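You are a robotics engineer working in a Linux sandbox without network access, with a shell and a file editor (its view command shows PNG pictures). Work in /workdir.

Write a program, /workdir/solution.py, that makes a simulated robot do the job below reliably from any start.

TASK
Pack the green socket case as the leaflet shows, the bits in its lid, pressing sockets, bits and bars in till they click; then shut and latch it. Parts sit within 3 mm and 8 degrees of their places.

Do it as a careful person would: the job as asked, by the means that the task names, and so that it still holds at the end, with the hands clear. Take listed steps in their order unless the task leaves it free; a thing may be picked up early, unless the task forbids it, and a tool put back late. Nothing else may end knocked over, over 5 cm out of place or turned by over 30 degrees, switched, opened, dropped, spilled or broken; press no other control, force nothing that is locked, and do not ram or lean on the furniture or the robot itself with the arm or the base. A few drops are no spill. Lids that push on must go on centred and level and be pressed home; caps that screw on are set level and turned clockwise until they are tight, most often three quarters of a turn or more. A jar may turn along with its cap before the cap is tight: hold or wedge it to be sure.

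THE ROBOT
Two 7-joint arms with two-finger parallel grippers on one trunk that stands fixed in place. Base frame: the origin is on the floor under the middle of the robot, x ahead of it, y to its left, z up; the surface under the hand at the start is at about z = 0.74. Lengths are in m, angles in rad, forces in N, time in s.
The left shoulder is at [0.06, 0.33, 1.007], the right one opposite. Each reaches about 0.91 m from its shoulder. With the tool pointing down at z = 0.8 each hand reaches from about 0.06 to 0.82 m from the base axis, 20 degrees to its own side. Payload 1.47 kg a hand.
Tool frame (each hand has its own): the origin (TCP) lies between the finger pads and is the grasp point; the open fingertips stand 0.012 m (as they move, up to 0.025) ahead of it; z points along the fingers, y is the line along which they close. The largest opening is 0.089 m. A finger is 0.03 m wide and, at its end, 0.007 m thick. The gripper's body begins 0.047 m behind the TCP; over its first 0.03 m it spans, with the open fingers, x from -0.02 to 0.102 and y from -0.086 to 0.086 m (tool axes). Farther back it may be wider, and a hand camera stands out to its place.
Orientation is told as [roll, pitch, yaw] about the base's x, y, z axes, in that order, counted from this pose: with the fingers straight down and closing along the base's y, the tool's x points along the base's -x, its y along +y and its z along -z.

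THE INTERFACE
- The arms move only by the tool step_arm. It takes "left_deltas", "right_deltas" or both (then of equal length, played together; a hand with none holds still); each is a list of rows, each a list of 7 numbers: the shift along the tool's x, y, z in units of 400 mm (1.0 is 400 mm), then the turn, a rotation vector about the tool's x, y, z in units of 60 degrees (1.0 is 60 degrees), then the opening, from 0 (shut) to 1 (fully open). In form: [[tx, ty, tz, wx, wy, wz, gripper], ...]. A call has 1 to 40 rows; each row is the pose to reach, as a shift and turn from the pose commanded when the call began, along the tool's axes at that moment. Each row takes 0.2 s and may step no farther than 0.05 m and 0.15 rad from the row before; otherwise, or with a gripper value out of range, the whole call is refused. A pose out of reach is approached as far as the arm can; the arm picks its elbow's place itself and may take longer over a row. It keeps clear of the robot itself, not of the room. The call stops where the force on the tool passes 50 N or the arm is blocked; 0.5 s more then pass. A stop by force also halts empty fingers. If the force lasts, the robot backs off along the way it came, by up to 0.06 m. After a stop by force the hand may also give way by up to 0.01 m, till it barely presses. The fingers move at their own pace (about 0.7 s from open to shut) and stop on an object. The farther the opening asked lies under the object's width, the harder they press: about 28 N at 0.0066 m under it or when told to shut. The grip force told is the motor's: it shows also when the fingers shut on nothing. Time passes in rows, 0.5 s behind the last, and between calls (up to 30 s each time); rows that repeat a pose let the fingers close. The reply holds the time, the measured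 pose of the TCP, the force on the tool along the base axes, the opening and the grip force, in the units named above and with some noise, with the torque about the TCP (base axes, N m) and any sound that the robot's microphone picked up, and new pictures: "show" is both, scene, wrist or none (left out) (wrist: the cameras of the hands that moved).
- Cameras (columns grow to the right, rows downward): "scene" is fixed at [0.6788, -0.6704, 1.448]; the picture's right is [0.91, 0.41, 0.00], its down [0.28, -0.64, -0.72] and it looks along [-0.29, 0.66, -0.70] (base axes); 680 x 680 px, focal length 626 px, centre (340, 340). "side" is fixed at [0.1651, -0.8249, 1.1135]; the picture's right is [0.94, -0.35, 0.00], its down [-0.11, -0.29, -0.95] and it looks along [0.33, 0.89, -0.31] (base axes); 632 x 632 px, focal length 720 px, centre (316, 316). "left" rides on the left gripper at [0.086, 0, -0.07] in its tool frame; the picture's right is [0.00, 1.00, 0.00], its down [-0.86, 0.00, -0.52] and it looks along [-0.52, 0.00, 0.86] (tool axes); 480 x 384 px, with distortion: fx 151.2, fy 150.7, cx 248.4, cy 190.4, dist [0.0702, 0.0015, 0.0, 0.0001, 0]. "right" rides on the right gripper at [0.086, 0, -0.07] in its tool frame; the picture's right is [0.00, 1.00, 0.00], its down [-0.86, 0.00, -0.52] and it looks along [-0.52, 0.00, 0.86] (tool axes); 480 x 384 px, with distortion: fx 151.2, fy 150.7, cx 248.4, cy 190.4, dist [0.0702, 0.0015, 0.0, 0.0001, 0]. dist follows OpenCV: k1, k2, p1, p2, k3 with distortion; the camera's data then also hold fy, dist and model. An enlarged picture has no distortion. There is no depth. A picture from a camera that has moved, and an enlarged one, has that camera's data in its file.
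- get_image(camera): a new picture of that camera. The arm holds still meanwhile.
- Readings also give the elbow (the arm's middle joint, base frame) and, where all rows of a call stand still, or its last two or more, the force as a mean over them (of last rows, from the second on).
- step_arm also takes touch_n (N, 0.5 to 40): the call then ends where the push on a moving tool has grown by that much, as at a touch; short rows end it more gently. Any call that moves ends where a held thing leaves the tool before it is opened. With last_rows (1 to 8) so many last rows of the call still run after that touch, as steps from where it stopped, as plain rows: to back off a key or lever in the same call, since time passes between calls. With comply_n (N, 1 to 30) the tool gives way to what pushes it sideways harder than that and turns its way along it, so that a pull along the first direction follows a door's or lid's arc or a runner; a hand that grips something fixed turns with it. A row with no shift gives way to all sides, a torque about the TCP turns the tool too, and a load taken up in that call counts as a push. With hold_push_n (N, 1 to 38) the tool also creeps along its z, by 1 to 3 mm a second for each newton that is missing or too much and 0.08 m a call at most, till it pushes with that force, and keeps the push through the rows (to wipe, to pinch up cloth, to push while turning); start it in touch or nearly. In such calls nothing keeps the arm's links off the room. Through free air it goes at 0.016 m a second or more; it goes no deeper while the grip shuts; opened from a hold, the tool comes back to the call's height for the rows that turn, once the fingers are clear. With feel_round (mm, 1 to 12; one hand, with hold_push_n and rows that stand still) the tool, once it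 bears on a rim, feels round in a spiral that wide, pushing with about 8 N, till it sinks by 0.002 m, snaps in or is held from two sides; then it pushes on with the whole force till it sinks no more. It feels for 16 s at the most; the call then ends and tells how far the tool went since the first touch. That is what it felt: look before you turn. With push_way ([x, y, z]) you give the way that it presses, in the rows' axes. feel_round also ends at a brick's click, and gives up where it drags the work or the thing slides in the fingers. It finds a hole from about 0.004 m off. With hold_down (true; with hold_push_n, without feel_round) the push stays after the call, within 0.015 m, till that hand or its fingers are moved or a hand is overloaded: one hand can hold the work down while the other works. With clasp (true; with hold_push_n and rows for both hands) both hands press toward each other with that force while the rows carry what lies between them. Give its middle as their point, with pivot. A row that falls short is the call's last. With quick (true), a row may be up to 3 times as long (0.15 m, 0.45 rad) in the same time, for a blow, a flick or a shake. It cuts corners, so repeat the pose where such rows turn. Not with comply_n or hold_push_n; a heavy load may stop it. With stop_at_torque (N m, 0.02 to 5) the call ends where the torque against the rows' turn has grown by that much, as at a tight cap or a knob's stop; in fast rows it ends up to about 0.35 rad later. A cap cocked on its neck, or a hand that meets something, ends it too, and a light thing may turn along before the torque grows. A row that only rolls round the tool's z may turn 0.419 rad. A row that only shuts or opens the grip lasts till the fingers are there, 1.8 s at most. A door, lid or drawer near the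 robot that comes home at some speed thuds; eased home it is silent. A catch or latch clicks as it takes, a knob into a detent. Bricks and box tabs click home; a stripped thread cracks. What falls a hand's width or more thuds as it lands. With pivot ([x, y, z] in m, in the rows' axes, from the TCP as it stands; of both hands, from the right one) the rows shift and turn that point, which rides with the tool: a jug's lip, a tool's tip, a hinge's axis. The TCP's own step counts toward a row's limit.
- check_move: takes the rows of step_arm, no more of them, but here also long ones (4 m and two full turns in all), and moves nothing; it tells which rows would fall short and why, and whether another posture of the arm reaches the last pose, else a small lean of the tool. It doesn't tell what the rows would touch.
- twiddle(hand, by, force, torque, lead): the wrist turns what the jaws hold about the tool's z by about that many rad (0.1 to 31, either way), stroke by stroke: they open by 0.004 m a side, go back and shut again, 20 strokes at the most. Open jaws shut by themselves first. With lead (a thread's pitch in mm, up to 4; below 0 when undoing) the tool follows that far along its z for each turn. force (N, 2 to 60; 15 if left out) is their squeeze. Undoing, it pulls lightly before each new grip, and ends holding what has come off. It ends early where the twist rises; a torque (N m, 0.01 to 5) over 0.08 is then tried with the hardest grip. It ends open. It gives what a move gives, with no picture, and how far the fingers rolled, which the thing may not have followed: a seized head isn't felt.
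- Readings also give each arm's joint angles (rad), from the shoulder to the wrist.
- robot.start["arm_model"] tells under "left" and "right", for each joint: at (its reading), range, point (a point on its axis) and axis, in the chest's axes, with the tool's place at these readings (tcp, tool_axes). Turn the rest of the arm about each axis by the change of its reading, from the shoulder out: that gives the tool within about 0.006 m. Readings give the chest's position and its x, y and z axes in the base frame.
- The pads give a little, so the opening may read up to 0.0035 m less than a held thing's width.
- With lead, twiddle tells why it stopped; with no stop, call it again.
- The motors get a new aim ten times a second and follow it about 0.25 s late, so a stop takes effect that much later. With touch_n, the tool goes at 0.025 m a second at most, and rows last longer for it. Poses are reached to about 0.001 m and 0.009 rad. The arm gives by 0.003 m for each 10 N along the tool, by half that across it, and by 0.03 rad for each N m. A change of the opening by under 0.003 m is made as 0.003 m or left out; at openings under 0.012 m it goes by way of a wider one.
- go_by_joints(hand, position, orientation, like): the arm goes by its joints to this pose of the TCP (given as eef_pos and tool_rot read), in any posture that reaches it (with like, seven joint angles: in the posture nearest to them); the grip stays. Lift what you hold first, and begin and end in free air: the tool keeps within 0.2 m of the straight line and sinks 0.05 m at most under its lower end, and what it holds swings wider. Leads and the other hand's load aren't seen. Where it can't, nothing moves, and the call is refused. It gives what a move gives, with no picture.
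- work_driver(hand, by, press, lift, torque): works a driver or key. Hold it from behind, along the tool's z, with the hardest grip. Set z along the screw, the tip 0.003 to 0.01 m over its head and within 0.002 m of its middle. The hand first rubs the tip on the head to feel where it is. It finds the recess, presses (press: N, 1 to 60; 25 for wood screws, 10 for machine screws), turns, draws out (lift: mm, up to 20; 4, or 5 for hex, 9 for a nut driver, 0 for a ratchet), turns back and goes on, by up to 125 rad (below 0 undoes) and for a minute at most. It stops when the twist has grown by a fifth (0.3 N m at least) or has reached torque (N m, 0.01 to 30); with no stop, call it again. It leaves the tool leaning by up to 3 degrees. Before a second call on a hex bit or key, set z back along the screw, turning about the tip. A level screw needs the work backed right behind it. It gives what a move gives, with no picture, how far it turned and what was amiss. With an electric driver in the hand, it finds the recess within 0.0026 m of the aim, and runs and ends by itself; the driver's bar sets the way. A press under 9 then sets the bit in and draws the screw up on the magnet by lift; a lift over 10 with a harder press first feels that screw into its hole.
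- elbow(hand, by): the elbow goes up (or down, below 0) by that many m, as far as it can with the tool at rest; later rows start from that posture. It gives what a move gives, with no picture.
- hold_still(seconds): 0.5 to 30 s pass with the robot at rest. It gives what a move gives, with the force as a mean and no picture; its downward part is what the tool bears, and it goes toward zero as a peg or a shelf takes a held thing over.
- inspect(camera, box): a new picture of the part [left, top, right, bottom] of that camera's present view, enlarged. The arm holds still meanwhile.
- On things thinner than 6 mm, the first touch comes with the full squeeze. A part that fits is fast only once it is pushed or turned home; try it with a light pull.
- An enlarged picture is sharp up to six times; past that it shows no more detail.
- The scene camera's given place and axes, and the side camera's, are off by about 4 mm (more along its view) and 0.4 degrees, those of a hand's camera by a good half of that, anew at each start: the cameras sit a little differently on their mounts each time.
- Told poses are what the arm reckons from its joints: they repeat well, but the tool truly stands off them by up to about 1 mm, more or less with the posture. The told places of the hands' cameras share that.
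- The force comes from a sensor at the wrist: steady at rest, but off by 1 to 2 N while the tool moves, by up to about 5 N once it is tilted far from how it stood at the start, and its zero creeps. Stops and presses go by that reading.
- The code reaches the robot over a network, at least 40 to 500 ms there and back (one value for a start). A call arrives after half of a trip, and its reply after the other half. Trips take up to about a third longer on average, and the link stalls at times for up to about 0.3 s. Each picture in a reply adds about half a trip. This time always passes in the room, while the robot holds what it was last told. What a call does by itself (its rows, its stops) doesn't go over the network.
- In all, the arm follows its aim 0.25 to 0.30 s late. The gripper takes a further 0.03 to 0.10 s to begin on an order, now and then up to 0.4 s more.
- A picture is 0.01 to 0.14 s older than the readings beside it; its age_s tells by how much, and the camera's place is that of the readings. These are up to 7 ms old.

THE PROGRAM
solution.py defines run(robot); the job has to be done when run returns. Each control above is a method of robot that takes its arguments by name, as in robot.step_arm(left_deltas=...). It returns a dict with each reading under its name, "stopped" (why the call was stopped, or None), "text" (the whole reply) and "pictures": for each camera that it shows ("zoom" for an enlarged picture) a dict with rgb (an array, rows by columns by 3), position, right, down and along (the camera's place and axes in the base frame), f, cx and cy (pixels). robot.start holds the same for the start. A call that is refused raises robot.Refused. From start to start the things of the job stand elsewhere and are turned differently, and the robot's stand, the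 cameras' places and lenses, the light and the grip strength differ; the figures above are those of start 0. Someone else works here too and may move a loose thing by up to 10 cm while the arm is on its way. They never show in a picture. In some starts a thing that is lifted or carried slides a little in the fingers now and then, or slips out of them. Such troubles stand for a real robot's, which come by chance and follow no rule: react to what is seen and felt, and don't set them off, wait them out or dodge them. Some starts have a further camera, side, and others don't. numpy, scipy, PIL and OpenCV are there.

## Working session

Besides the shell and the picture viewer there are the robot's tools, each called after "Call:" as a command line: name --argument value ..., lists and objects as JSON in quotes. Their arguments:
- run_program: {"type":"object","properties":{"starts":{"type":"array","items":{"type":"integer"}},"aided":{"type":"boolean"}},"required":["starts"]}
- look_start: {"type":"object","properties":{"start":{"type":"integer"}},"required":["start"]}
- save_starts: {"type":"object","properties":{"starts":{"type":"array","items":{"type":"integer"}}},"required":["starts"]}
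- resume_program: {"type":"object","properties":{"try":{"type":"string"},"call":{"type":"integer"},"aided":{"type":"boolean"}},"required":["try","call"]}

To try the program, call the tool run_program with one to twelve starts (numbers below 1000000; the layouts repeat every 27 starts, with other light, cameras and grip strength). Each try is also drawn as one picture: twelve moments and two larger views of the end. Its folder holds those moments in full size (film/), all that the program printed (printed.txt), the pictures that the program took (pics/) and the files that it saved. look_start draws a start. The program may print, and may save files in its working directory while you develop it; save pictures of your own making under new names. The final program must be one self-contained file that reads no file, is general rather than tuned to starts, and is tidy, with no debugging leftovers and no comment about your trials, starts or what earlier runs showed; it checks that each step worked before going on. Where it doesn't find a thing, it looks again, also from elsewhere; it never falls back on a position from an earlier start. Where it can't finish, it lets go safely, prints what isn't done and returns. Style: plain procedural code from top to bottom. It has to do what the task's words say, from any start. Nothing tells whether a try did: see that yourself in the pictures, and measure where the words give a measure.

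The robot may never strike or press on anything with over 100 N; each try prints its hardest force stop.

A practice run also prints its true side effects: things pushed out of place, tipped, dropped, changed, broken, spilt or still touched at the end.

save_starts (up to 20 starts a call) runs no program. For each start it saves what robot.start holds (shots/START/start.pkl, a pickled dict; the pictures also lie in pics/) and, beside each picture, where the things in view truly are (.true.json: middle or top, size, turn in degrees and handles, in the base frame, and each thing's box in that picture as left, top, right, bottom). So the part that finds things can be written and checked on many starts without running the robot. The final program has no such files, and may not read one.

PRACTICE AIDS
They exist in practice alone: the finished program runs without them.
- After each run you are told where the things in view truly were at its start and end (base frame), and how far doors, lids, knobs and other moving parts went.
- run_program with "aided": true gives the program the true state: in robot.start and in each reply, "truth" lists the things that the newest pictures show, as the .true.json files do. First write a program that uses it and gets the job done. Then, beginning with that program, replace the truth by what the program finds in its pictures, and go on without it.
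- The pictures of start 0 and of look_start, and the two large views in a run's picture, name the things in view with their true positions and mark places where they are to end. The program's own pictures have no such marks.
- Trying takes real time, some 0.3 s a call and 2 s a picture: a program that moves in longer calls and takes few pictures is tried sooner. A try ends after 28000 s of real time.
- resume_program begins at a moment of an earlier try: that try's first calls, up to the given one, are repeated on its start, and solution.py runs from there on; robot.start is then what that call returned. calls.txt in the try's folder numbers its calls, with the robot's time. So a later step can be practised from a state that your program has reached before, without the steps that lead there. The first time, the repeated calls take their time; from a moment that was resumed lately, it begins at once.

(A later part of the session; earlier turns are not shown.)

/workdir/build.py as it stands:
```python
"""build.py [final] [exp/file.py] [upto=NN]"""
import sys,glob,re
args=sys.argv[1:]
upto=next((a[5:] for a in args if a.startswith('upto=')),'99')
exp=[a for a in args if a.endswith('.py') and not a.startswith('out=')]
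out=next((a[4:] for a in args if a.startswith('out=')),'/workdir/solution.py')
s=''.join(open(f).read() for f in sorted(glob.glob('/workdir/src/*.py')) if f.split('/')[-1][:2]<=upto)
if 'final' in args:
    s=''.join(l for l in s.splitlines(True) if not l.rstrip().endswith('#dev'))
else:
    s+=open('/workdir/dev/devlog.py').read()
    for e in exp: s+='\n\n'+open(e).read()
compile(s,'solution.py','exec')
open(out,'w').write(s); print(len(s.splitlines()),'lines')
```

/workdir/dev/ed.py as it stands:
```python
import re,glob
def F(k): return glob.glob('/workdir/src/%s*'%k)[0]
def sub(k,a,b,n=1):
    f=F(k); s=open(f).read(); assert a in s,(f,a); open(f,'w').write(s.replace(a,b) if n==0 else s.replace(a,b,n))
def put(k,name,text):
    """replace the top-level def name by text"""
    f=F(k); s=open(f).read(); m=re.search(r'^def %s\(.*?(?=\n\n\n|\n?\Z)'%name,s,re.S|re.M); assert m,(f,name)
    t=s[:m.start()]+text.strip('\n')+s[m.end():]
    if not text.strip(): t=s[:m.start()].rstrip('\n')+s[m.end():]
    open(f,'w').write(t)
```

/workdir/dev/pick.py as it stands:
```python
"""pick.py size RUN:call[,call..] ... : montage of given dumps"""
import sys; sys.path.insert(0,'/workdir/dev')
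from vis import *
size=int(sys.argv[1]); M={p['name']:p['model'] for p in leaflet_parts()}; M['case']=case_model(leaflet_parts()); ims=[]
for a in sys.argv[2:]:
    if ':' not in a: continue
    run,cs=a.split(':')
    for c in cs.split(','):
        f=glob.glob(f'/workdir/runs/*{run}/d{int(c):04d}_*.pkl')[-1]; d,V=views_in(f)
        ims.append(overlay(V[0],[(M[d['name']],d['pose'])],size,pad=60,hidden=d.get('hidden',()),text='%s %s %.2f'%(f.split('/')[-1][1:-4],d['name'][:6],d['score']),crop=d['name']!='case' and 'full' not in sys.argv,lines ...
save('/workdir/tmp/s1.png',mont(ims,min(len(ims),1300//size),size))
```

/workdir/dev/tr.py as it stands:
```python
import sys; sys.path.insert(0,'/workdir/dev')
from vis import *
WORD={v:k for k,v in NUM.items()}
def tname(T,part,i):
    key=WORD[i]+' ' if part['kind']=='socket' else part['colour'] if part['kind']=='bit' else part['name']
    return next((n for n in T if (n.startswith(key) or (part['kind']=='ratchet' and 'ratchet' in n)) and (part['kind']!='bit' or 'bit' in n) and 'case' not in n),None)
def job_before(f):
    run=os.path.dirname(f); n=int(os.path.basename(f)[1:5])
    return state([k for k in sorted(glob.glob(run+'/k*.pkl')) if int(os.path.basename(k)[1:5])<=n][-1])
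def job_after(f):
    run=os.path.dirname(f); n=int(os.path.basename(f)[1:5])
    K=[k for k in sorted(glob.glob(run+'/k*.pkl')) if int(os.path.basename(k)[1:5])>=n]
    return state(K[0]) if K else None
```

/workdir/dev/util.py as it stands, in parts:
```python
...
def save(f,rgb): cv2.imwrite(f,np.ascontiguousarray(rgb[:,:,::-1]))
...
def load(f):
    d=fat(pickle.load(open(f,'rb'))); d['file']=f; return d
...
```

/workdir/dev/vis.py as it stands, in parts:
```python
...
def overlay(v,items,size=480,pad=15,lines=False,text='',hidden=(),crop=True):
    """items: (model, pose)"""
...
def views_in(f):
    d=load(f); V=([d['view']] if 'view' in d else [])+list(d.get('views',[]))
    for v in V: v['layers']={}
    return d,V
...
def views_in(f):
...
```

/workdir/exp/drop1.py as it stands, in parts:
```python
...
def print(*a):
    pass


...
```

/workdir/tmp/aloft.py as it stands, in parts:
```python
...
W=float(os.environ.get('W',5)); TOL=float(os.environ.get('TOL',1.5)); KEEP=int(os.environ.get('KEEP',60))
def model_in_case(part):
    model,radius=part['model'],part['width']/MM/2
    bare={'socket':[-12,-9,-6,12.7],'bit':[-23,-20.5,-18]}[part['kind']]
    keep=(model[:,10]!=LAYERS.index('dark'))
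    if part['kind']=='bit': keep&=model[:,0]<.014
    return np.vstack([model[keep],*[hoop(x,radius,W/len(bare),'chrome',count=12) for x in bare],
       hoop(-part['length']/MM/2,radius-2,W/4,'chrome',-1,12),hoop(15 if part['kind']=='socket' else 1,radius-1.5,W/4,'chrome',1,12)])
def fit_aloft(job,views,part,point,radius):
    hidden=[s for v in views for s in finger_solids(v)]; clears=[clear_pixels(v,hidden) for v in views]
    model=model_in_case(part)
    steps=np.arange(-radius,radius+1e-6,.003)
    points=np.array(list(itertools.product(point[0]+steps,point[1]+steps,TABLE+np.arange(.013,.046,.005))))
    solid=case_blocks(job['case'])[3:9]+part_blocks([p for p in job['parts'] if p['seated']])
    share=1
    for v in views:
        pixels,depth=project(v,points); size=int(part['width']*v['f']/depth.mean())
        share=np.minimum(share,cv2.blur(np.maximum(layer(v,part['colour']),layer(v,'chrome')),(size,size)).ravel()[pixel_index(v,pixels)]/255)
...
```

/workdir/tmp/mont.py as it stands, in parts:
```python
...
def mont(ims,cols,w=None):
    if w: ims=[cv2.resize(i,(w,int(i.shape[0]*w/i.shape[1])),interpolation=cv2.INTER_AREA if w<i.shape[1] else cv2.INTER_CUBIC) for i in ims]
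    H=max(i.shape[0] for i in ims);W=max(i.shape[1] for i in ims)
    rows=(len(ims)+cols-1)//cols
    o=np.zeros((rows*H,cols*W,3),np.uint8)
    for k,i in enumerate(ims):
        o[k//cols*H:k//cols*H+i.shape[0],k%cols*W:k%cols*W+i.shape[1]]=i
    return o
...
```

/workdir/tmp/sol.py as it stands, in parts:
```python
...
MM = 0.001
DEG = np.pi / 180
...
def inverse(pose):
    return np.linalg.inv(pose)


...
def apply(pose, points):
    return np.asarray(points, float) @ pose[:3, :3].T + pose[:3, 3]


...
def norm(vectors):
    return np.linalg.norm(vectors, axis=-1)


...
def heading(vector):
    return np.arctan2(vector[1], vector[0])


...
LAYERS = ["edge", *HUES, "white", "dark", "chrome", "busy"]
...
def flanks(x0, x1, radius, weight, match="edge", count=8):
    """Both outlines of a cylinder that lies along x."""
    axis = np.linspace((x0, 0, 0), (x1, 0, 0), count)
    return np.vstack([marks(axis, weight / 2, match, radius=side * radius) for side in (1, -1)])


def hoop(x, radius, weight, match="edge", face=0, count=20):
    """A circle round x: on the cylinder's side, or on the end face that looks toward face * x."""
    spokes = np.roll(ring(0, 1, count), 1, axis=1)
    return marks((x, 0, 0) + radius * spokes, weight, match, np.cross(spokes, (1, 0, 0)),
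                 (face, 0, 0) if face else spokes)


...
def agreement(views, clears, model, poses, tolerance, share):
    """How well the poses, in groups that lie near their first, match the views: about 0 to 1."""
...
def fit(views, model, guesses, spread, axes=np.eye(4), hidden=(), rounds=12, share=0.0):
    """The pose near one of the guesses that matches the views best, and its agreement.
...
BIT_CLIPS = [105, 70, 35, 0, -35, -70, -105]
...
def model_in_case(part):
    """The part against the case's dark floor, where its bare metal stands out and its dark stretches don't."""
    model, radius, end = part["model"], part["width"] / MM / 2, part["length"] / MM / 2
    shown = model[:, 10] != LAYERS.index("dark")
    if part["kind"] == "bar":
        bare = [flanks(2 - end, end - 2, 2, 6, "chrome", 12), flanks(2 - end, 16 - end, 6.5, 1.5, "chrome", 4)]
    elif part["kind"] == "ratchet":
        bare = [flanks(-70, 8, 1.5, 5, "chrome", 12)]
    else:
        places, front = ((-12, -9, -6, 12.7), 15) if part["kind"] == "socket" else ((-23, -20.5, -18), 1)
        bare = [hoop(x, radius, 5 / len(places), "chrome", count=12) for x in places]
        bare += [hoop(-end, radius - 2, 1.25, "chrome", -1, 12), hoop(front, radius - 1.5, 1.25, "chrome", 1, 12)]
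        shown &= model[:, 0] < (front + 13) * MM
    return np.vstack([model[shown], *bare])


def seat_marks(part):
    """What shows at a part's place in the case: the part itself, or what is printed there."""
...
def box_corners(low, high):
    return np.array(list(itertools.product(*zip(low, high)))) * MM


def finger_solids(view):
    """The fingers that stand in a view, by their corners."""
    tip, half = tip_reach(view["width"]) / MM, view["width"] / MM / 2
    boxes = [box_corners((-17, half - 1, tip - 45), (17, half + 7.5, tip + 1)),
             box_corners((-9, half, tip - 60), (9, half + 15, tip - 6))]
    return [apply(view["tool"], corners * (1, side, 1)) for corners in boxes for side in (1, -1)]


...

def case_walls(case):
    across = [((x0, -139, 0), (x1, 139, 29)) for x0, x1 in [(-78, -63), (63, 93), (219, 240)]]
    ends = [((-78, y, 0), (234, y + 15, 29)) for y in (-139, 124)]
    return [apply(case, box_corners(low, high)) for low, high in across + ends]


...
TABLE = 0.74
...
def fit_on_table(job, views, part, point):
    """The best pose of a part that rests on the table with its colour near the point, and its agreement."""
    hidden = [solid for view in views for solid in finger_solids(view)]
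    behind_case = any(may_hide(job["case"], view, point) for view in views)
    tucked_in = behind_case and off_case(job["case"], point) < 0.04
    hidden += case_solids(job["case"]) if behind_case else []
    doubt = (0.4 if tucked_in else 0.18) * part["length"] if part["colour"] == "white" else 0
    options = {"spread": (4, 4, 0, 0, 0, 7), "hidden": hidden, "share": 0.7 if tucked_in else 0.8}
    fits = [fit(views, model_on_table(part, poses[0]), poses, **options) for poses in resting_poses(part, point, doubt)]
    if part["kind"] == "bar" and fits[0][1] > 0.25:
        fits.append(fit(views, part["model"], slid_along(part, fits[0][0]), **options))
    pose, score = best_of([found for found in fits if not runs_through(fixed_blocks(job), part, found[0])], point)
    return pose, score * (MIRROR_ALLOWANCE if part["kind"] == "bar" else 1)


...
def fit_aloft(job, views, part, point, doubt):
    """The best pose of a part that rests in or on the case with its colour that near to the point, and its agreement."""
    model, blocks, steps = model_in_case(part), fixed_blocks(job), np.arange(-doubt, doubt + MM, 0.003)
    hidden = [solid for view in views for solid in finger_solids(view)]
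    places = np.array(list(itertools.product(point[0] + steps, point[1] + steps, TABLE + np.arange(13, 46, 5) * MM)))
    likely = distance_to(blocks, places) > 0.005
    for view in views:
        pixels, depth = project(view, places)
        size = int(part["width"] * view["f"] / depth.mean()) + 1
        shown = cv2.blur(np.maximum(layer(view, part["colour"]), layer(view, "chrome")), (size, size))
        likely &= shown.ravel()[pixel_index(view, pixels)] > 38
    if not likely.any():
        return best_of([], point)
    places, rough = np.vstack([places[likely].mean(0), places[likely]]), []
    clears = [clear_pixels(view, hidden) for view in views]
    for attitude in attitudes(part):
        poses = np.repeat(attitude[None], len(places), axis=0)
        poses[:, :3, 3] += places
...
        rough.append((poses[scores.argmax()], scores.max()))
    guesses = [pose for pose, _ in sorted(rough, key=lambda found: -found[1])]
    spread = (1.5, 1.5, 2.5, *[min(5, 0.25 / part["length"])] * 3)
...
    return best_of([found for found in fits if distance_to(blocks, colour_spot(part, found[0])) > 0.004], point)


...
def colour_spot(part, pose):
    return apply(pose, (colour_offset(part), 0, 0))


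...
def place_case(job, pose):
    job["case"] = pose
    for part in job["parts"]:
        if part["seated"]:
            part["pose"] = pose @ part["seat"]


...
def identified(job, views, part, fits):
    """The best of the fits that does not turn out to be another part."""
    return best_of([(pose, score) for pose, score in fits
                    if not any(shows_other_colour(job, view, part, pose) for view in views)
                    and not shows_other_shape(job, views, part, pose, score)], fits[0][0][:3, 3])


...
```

View /workdir/tmp/s1.png

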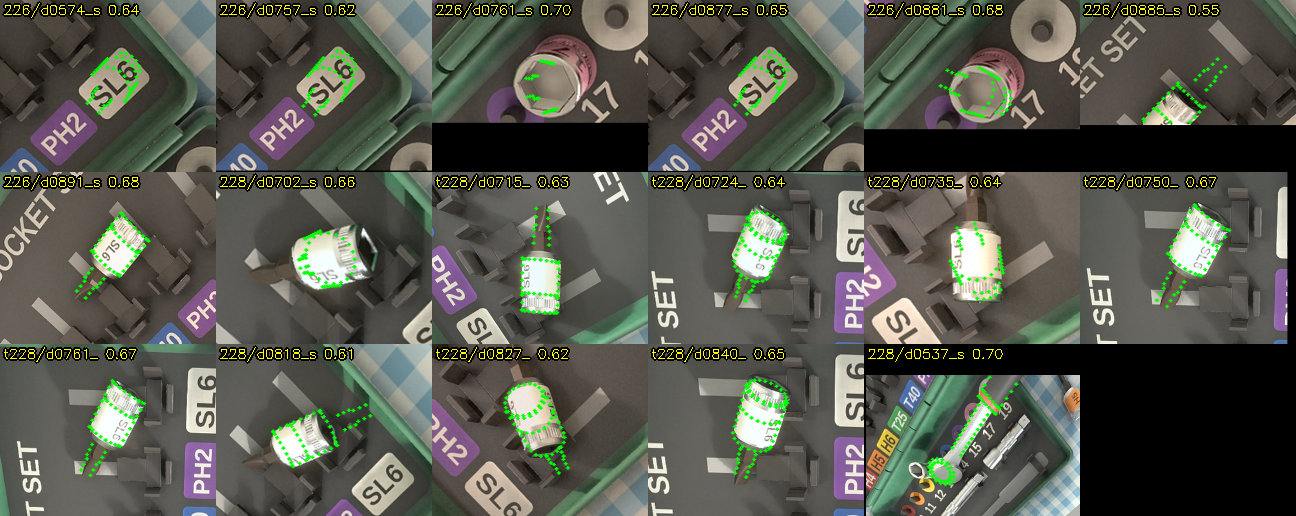

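```bash
cd /workdir && cat > tmp/e8.py <<'E'
import sys; sys.path.insert(0,'/workdir/dev')
from ed import *
sub('40','''        shown &= model[:, 0] < (front + 13) * MM
''','''        shown &= model[:, 0] < (front + 13) * MM
        if part["colour"] == "white":
            bare += [flanks(2 - end, front - 2, radius + 1.5, -7, "chrome"),
                     flanks(-end - 5, front + 5, 0.8 * radius, -4, "chrome", 2)]
''')
sub('40','''def case_walls(case):
    across = [((x0, -139, 0), (x1, 139, 29)) for x0, x1 in [(-78, -63), (63, 93), (219, 240)]]
    ends = [((-78, y, 0), (234, y + 15, 29)) for y in (-139, 124)]
    return [apply(case, box_corners(low, high)) for low, high in across + ends]''','''def white_label(case):
    return apply(case, box_corners((98, BIT_CLIPS[-1] - 17, 5), (122, BIT_CLIPS[-1] + 17, 5)))''')
sub('45','''    hidden = [solid for view in views for solid in finger_solids(view)]
    places = np''','''    hidden = [solid for view in views for solid in finger_solids(view)]
    hidden += [white_label(job["case"])] if part["name"] == "white bit" else []
    places = np''')
E
grep -n case_walls src/*.py; python3 tmp/e8.py; cat > tmp/w1.py <<'E'
import sys; sys.path.insert(0,'/workdir/dev')
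from tr import *
if os.environ.get('X'): exec(os.environ['X'])
run=sys.argv[1]; ims=[]
F=[f for f in sorted(glob.glob(f'/workdir/runs/031_start{run}/d*_s*.pkl')) if f.endswith(('search.pkl','sight.pkl'))]
k=0
for f in F:
    d,V=views_in(f)
    if d['name']!='white bit' or len(V)<2: continue
    k+=1
    if run=='226' and 'sight' in f and (k%3 if int(f[-14:-10])<880 else k%2): continue
    job=job_before(f); place_case(job,d['case']); p=job['parts'][-1]
    pose,s=fit_aloft(job,V,p,colour_spot(p,d['pose']),0.018); c=inverse(d['case'])@pose
    print(f[-15:-8],'%.2f'%s,np.round(apply(c,(-.012,0,0))*1e3),'yaw %.0f slope %.0f'%(heading(c[:,0])/DEG,np.arcsin(c[2,0])/DEG),flush=True)
    ims.append(overlay(V[0],[(p['model'],pose)],216,pad=70,text='%s %.2f'%(f[-20:-9],s)))
save('/workdir/tmp/w%s.png'%run,mont(ims,6,216))
E
(timeout 500 python3 tmp/w1.py 226 > tmp/a0.txt 2>&1 &); timeout 500 python3 tmp/w1.py 228; sleep 20; echo; cat tmp/a0.txt
```

```text
src/40_things.py:199:def case_walls(case):
0702_se 0.61 [154. -96.  16.] yaw 59 slope -31
d0715_s 0.64 [155. -95.  16.] yaw 60 slope -18
d0724_s 0.62 [157. -92.  17.] yaw 59 slope -18
d0735_s 0.62 [154. -97.  16.] yaw -120 slope 18
d0750_s 0.67 [154. -95.  16.] yaw 57 slope -4
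d0761_s 0.65 [154. -96.  17.] yaw 58 slope -5
0818_se 0.61 [148. -96.  16.] yaw -111 slope -34
d0827_s 0.63 [150. -96.  17.] yaw -115 slope 5
d0840_s 0.64 [151. -93.  17.] yaw 75 slope 4
d0854_s 0.63 [151. -96.  17.] yaw 66 slope -9
d0866_s 0.67 [150. -95.  18.] yaw 66 slope -10
d0873_s 0.63 [152. -93.  16.] yaw 67 slope -36
d0933_s 0.37 [  48. -128.   34.] yaw -86 slope 12
0985_se 0.61 [148. -97.  14.] yaw -108 slope -24
d0994_s 0.65 [151. -93.  17.] yaw 76 slope 6
d1004_s 0.67 [149. -95.  16.] yaw 70 slope -9

0574_se 0.35 [109. -88.  26.] yaw -90 slope 18
d0597_s 0.30 [109. -77.  31.] yaw -98 slope 1
d0628_s 0.35 [ 106. -103.   28.] yaw 90 slope -1
d0655_s 0.29 [ 116. -108.   32.] yaw 88 slope 2
d0695_s 0.29 [ 138. -113.   52.] yaw -172 slope -54
0757_se 0.30 [106. -76.  15.] yaw -102 slope -22
0761_se 0.38 [ 39. -71.  29.] yaw 116 slope 5
d0773_s 0.26 [ 50. -74.  46.] yaw 16 slope -21
d0816_s 0.42 [ 52. -62.  36.] yaw -155 slope 88
0877_se 0.36 [109. -88.  28.] yaw -88 slope 20
0881_se 0.38 [ 44. -79.  42.] yaw -177 slope 0
0885_se 0.64 [159. -65.  24.] yaw -175 slope 2
0891_se 0.64 [162. -61.  15.] yaw 91 slope -3
d0916_s 0.60 [163. -60.  16.] yaw 92 slope -1
d0946_s 0.65 [163. -56.  15.] yaw 95 slope -21
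d0968_s 0.66 [163. -60.  13.] yaw 92 slope 0
d0997_s 0.61 [163. -58.  21.] yaw 92 slope -15
d1023_s 0.66 [163. -57.  20.] yaw 92 slope -23
```

```bash
cd /workdir && cat > tmp/x1.py <<'E'
def mic(part,A=float(os.environ['A']),B=float(os.environ['B'])):
    model, radius, end = part["model"], part["width"] / MM / 2, part["length"] / MM / 2
    shown = model[:, 10] != LAYERS.index("dark")
    places, front = ((-23, -20.5, -18), 1)
    bare = [hoop(x, radius, 5 / len(places), "chrome", count=12) for x in places]
    bare += [hoop(-end, radius - 2, 1.25, "chrome", -1, 12), hoop(front, radius - 1.5, 1.25, "chrome", 1, 12)]
    bare += [flanks(2 - end, front - 2, radius + 1.5, -7, "chrome"), flanks(-end - A, front + A, 0.9 * radius, -5, "chrome", 2)]
    bare += [flanks(5, 13, 3.6, B, count=4), flanks(15, 22, 2.7, B, count=3), flanks(7,22,1,-3,"chrome",5)]
    return np.vstack([model[shown], *bare])
sol.model_in_case=mic
E
(A=3 B=1.5 X="$(cat tmp/x1.py)" timeout 500 python3 tmp/w1.py 228 > tmp/a0.txt 2>&1 &); A=2 B=0.5 X="$(cat tmp/x1.py)" timeout 500 python3 tmp/w1.py 228 > tmp/a1.txt; sleep 10; paste tmp/a0.txt tmp/a1.txt; timeout 100 python3 dev/pick.py 325 031_start228:724,735,827,873 031_start226:946,997,968,1023 lines
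```

```text
0702_se 0.59 [152. -98.  19.] yaw 57 slope -18	0702_se 0.59 [152. -98.  22.] yaw 57 slope -21
d0715_s 0.62 [155. -95.  16.] yaw 59 slope -17	d0715_s 0.62 [155. -95.  16.] yaw 59 slope -17
d0724_s 0.61 [154. -96.  17.] yaw 58 slope -9	d0724_s 0.63 [154. -96.  17.] yaw 58 slope -8
d0735_s 0.62 [155. -95.  13.] yaw 59 slope -9	d0735_s 0.62 [155. -96.  14.] yaw 58 slope -19
d0750_s 0.63 [154. -96.  16.] yaw 58 slope -9	d0750_s 0.63 [154. -96.  17.] yaw 57 slope -7
d0761_s 0.62 [154. -97.  15.] yaw 58 slope -7	d0761_s 0.65 [154. -96.  17.] yaw 58 slope -10
0818_se 0.55 [149. -95.  17.] yaw 66 slope -15	0818_se 0.54 [149. -94.  16.] yaw 66 slope -17
d0827_s 0.58 [152. -92.  16.] yaw 68 slope -19	d0827_s 0.59 [151. -95.  16.] yaw 68 slope -4
d0840_s 0.60 [151. -93.  17.] yaw 69 slope -28	d0840_s 0.61 [151. -93.  17.] yaw 68 slope -25
d0854_s 0.62 [151. -93.  17.] yaw 69 slope -29	d0854_s 0.61 [150. -95.  18.] yaw 66 slope -12
d0866_s 0.61 [150. -94.  15.] yaw 67 slope -15	d0866_s 0.61 [150. -94.  15.] yaw 67 slope -14
d0873_s 0.60 [151. -93.  17.] yaw 69 slope -28	d0873_s 0.62 [150. -95.  17.] yaw 66 slope -9
d0933_s 0.31 [  32. -141.   43.] yaw 169 slope -17	d0933_s 0.28 [  48. -127.   37.] yaw -87 slope 2
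0985_se 0.55 [149. -95.  17.] yaw 71 slope -24	0985_se 0.55 [149. -95.  17.] yaw 71 slope -24
d0994_s 0.58 [150. -95.  16.] yaw 72 slope -7	d0994_s 0.64 [150. -94.  17.] yaw 71 slope -5
d1004_s 0.64 [149. -95.  16.] yaw 71 slope -8	d1004_s 0.63 [150. -95.  16.] yaw 71 slope -9
```

View /workdir/tmp/s1.png

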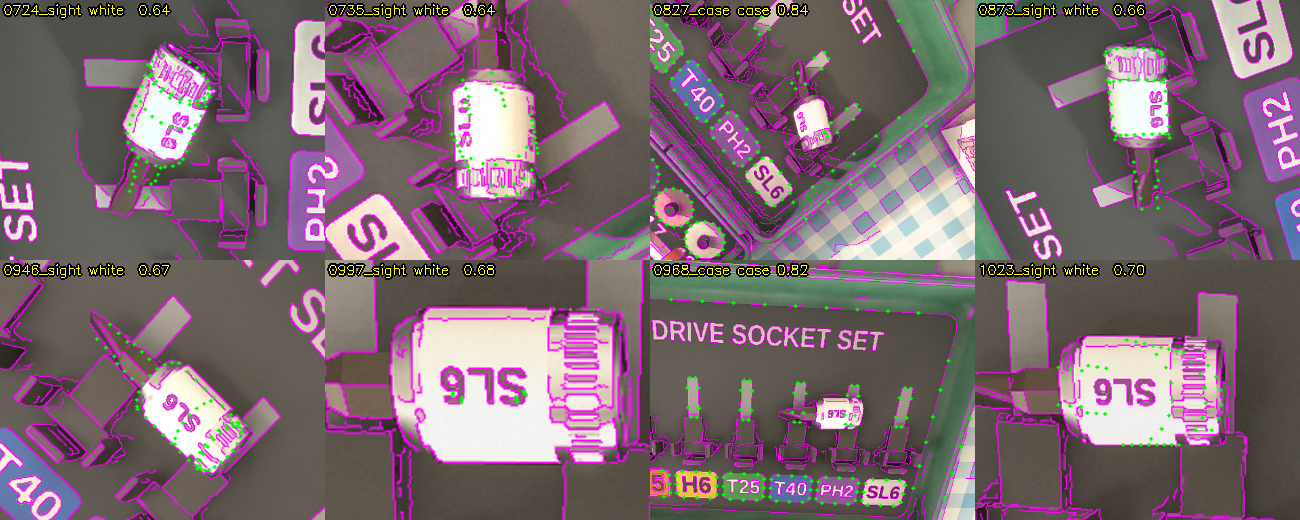

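```bash
cd /workdir && cat > tmp/e9.py <<'E'
import sys; sys.path.insert(0,'/workdir/dev')
from ed import *
put('40','model_in_case','''def model_in_case(part):
    """The part against the case's dark floor, where its bare metal stands out and its dark stretches don't."""
    model, radius, end = part["model"], part["width"] / MM / 2, part["length"] / MM / 2
    if part["kind"] == "bar":
        bare = [flanks(2 - end, end - 2, 2, 6, "chrome", 12), flanks(2 - end, 16 - end, 6.5, 1.5, "chrome", 4)]
    elif part["kind"] == "ratchet":
        bare = [flanks(-70, 8, 1.5, 5, "chrome", 12)]
    else:
        places, front = ((-12, -9, -6, 12.7), 15) if part["kind"] == "socket" else ((-23, -20.5, -18), 1)
        bare = [hoop(x, radius, 5 / len(places), "chrome", count=12) for x in places]
        bare += [hoop(-end, radius - 2, 1.25, "chrome", -1, 12), hoop(front, radius - 1.5, 1.25, "chrome", 1, 12)]
        if part["colour"] == "white":
            bare += [flanks(2 - end, front - 2, radius + 1.5, -7, "chrome"),
                     flanks(-end - 3, front + 3, 0.9 * radius, -4, "chrome", 2)]
    return np.vstack([model[model[:, 10] != LAYERS.index("dark")], *bare])
''')
sub('45','''        scores = agreement(views, clears, model[::2], poses[None], 1.5 * MM, 0.6)[0]
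''','''        over_floor = poses[:, 2, 3] - abs(attitude[2, 0]) * part["length"] / 2 > TABLE + 0.003
        scores = agreement(views, clears, model[::2], poses[None], 1.5 * MM, 0.6)[0] * over_floor
''')
sub('45','''    fits = [fit(views, model, guesses[first:60:4], spread, hidden=hidden, rounds=14, share=0.6) for first in range(4)]
''','''    fits = [fit(views, model, guesses[first:60:4], spread, hidden=hidden, share=0.6) for first in range(4)]
    fits += [fit(views, model, [pose] * 6, spread, hidden=hidden, share=0.6) for pose, _ in fits]
''')
E
python3 tmp/e9.py; cat tmp/aloft.py; (timeout 500 python3 tmp/w1.py 226 > tmp/a0.txt 2>&1 &); timeout 500 python3 tmp/w1.py 228 > tmp/a1.txt; sleep 25; paste tmp/a0.txt tmp/a1.txt
```

```text
import sys; sys.path.insert(0,'/workdir/dev')
from tr import *
import time
def attitudes(part):
    step = 20 if part['length']<.06 else 10 if part['length']<.1 else 5
    steepest = 90 if part['length']<.1 else 15
    return np.array([turn(z=yaw)@turn(y=slope) for slope in np.linspace(-steepest,steepest,round(2*steepest/step)+1|1)*DEG for yaw in np.linspace(0,2*np.pi,max(1,round(360*np.cos(slope)/step)),endpoint=False)])
import os
W=float(os.environ.get('W',5)); TOL=float(os.environ.get('TOL',1.5)); KEEP=int(os.environ.get('KEEP',60))
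def model_in_case(part):
    model,radius=part['model'],part['width']/MM/2
    bare={'socket':[-12,-9,-6,12.7],'bit':[-23,-20.5,-18]}[part['kind']]
    keep=(model[:,10]!=LAYERS.index('dark'))
    if part['kind']=='bit': keep&=model[:,0]<.014
    return np.vstack([model[keep],*[hoop(x,radius,W/len(bare),'chrome',count=12) for x in bare],
       hoop(-part['length']/MM/2,radius-2,W/4,'chrome',-1,12),hoop(15 if part['kind']=='socket' else 1,radius-1.5,W/4,'chrome',1,12)])
def fit_aloft(job,views,part,point,radius):
    hidden=[s for v in views for s in finger_solids(v)]; clears=[clear_pixels(v,hidden) for v in views]
    model=model_in_case(part)
    steps=np.arange(-radius,radius+1e-6,.003)
    points=np.array(list(itertools.product(point[0]+steps,point[1]+steps,TABLE+np.arange(.013,.046,.005))))
    solid=case_blocks(job['case'])[3:9]+part_blocks([p for p in job['parts'] if p['seated']])
    share=1
    for v in views:
        pixels,depth=project(v,points); size=int(part['width']*v['f']/depth.mean())
        share=np.minimum(share,cv2.blur(np.maximum(layer(v,part['colour']),layer(v,'chrome')),(size,size)).ravel()[pixel_index(v,pixels)]/255)
    points=points[(share>.15)&(distance_to(solid,points)>.005)]
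    if not len(points): return shift(*point),0,0
    A=attitudes(part)@shift(-colour_offset(part))
    if part['kind']!='socket': A=A[A[:,2,0]>-.8]
    poses=np.repeat(A[:,None],len(points)+1,1); poses[...,:3,3]+=np.vstack([points.mean(0),points])
    S=np.vstack([agreement(views,clears,model[::2],group[None],TOL*MM,.7) for group in poses])
    top=np.argsort(-S.max(1))[:KEEP]
    fits=[fit(views,model,g,(1.5,1.5,2.5,5,5,5),hidden=hidden,rounds=14,share=.7) for g in poses[top,S.argmax(1)[top]].reshape(-1,4,4,4).swapaxes(0,1)]
    fits=[f for f in fits if distance_to(solid,part_balls(part,f[0])[:,:3]).min()>.001 and distance_to(solid,apply(f[0],(colour_offset(part),0,0)))>min(part['width']/2,.01)-.004 and not any(shows_other_colour(job,v,part,f[0]) for v in views)]
    return *max(fits,key=lambda f:f[1],default=(shift(*point),0)),len(points)
if __name__=='__main__':
  R=[]
  for f,i,c,kind in pickle.load(open('/workdir/tmp/set2.pkl','rb'))[int(sys.argv[1])::2]:
    d,V=views_in(f); j=job_before(f); place_case(j,d['case']); p=j['parts'][i]; t0=time.time()
    if p['kind']=='ratchet': continue
    q,s,n=fit_aloft(j,V,p,d['guess'][:3,3],.036)
    R.append((f,i,c,kind,q,s,n,time.time()-t0,d['score'],norm(d['pose'][:3,3]-c)))
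  pickle.dump(R,open('/workdir/tmp/res%s.pkl'%sys.argv[1],'wb'))
0574_se 0.41 [108. -83.  26.] yaw -87 slope 36	0702_se 0.62 [153. -97.  17.] yaw 58 slope -20
d0597_s 0.30 [ 107. -104.   18.] yaw 89 slope 8	d0715_s 0.64 [154. -97.  18.] yaw 59 slope -10
d0628_s 0.33 [ 121. -103.   46.] yaw -35 slope -56	d0724_s 0.65 [154. -96.  17.] yaw 58 slope -9
d0655_s 0.32 [ 106. -104.   25.] yaw 89 slope 2	d0735_s 0.63 [154. -96.  16.] yaw 60 slope -8
d0695_s 0.32 [ 140. -105.   11.] yaw -167 slope -7	d0750_s 0.67 [153. -96.  16.] yaw 60 slope -9
0757_se 0.38 [109. -80.  25.] yaw -88 slope 36	d0761_s 0.67 [154. -96.  18.] yaw 58 slope -10
0761_se 0.38 [ 43. -76.  38.] yaw 165 slope -1	0818_se 0.59 [148. -96.  18.] yaw 66 slope -16
d0773_s 0.21 [ 21. -78.  51.] yaw -1 slope -40	d0827_s 0.63 [151. -94.  16.] yaw 65 slope -1
d0816_s 0.35 [ 28. -55.  22.] yaw -67 slope 74	d0840_s 0.62 [151. -94.  17.] yaw 73 slope 1
0877_se 0.39 [ 110. -107.   27.] yaw 91 slope -3	d0854_s 0.65 [150. -95.  15.] yaw 67 slope -17
0881_se 0.39 [ 44. -79.  42.] yaw -175 slope 3	d0866_s 0.68 [150. -95.  18.] yaw 66 slope -9
0885_se 0.60 [163. -60.  14.] yaw 93 slope -16	d0873_s 0.66 [150. -95.  17.] yaw 67 slope -10
0891_se 0.64 [162. -57.  14.] yaw 88 slope -19	d0933_s 0.33 [  48. -128.   36.] yaw -87 slope 5
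d0916_s 0.61 [163. -57.  16.] yaw 95 slope -20	0985_se 0.63 [149. -94.  18.] yaw 71 slope -24
d0946_s 0.66 [163. -56.  15.] yaw 93 slope -20	d0994_s 0.66 [150. -94.  17.] yaw 71 slope -4
d0968_s 0.64 [164. -57.  18.] yaw 93 slope -19	d1004_s 0.67 [150. -95.  18.] yaw 71 slope -11
d0997_s 0.65 [163. -58.  21.] yaw 92 slope -16	
d1023_s 0.69 [163. -57.  21.] yaw 93 slope -22	
```

```bash
cd /workdir && cat > tmp/al2.py <<'E'
import sys,time; sys.path.insert(0,'/workdir/dev')
from tr import *
R=[]
for f,i,c,kind in pickle.load(open('/workdir/tmp/set2.pkl','rb'))[int(sys.argv[1])::4]:
    d,V=views_in(f); j=job_before(f); place_case(j,d['case']); p=j['parts'][i]; t0=time.time()
    if p['kind']=='ratchet': continue
    q,s=identified(j,V,p,[fit_aloft(j,V,p,d['guess'][:3,3],.036)])
    print(f[-20:-10],p['name'],kind,'%.2f err %.0f'%(s,norm(q[:3,3]-c)*1e3),'%.0fs'%(time.time()-t0),flush=True)
E
(timeout 550 python3 tmp/al2.py 0 > tmp/a0.txt 2>&1 &); timeout 550 python3 tmp/al2.py 2 > tmp/a1.txt; sleep 20; paste tmp/a0.txt tmp/a1.txt | column -t -s$'\t'; python3 build.py && python3 dev/check.py
```

```text
2353 lines
checkedbash: column: command not found
```

```bash
cd /workdir && paste tmp/a0.txt tmp/a1.txt
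```

```text
t189/d0125 10 mm socket in 0.79 err 1 6s	t189/d0461 12 mm socket in 0.76 err 1 5s
t189/d0774 14 mm socket in 0.72 err 3 6s	t189/d1085 17 mm socket in 0.74 err 4 8s
t189/d2295 yellow bit in 0.67 err 1 4s	t189/d2157 orange bit in 0.72 err 1 2s
t190/d0126 10 mm socket in 0.76 err 1 6s	t189/d2519 blue bit in 0.61 err 2 3s
t190/d0861 13 mm socket in 0.59 err 0 7s	t190/d0290 11 mm socket in 0.73 err 0 6s
t190/d1400 15 mm socket in 0.65 err 3 5s	t190/d1135 14 mm socket out 0.00 err 189 6s
t190/d2020 19 mm socket out 0.37 err 170 8s	t190/d1689 17 mm socket in 0.69 err 1 8s
t190/d3259 red bit out 0.51 err 174 2s	t190/d2130 19 mm socket out 0.42 err 313 10s
t190/d3592 orange bit out 0.00 err 76 4s	t190/d3131 red bit out 0.55 err 119 2s
t190/d3958 green bit in 0.61 err 2 2s	t190/d3382 orange bit out 0.00 err 155 2s
t190/d4560 purple bit out 0.00 err 125 2s	t190/d3714 yellow bit in 0.63 err 3 2s
t193/d0255 10 mm socket in 0.73 err 3 5s	t190/d4130 blue bit in 0.61 err 2 3s
t193/d0843 13 mm socket in 0.79 err 4 7s	t193/d0120 10 mm socket in 0.73 err 4 6s
t193/d1460 15 mm socket in 0.69 err 2 4s	t193/d0526 11 mm socket in 0.69 err 4 5s
t193/d2820 green bit in 0.67 err 1 4s	t193/d1233 14 mm socket in 0.63 err 2 5s
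t193/d3124 blue bit in 0.66 err 3 3s	t193/d1743 17 mm socket in 0.69 err 5 6s
t202/d0578 10 mm socket in 0.84 err 2 4s	t193/d2602 orange bit in 0.66 err 3 3s
t202/d1251 14 mm socket in 0.71 err 1 3s	t193/d3002 green bit out 0.55 err 153 3s
t202/d1782 17 mm socket in 0.71 err 3 5s	t202/d0119 10 mm socket in 0.79 err 1 5s
t202/d3289 yellow bit in 0.69 err 2 2s	t202/d0995 12 mm socket in 0.68 err 4 4s
t202/d3543 green bit out 0.54 err 142 2s	t202/d1473 15 mm socket in 0.77 err 1 2s
t202/d3721 green bit in 0.68 err 1 3s	t202/d1983 19 mm socket out 0.57 err 197 7s
t202/d4047 purple bit out 0.00 err 228 2s	t202/d3058 red bit in 0.67 err 1 2s
t195/d0293 10 mm socket in 0.77 err 0 5s	t202/d3349 yellow bit in 0.62 err 2 2s
	t202/d3659 green bit out 0.57 err 104 4s
	t202/d3880 blue bit in 0.62 err 2 3s
	t195/d0125 10 mm socket in 0.72 err 2 6s
```

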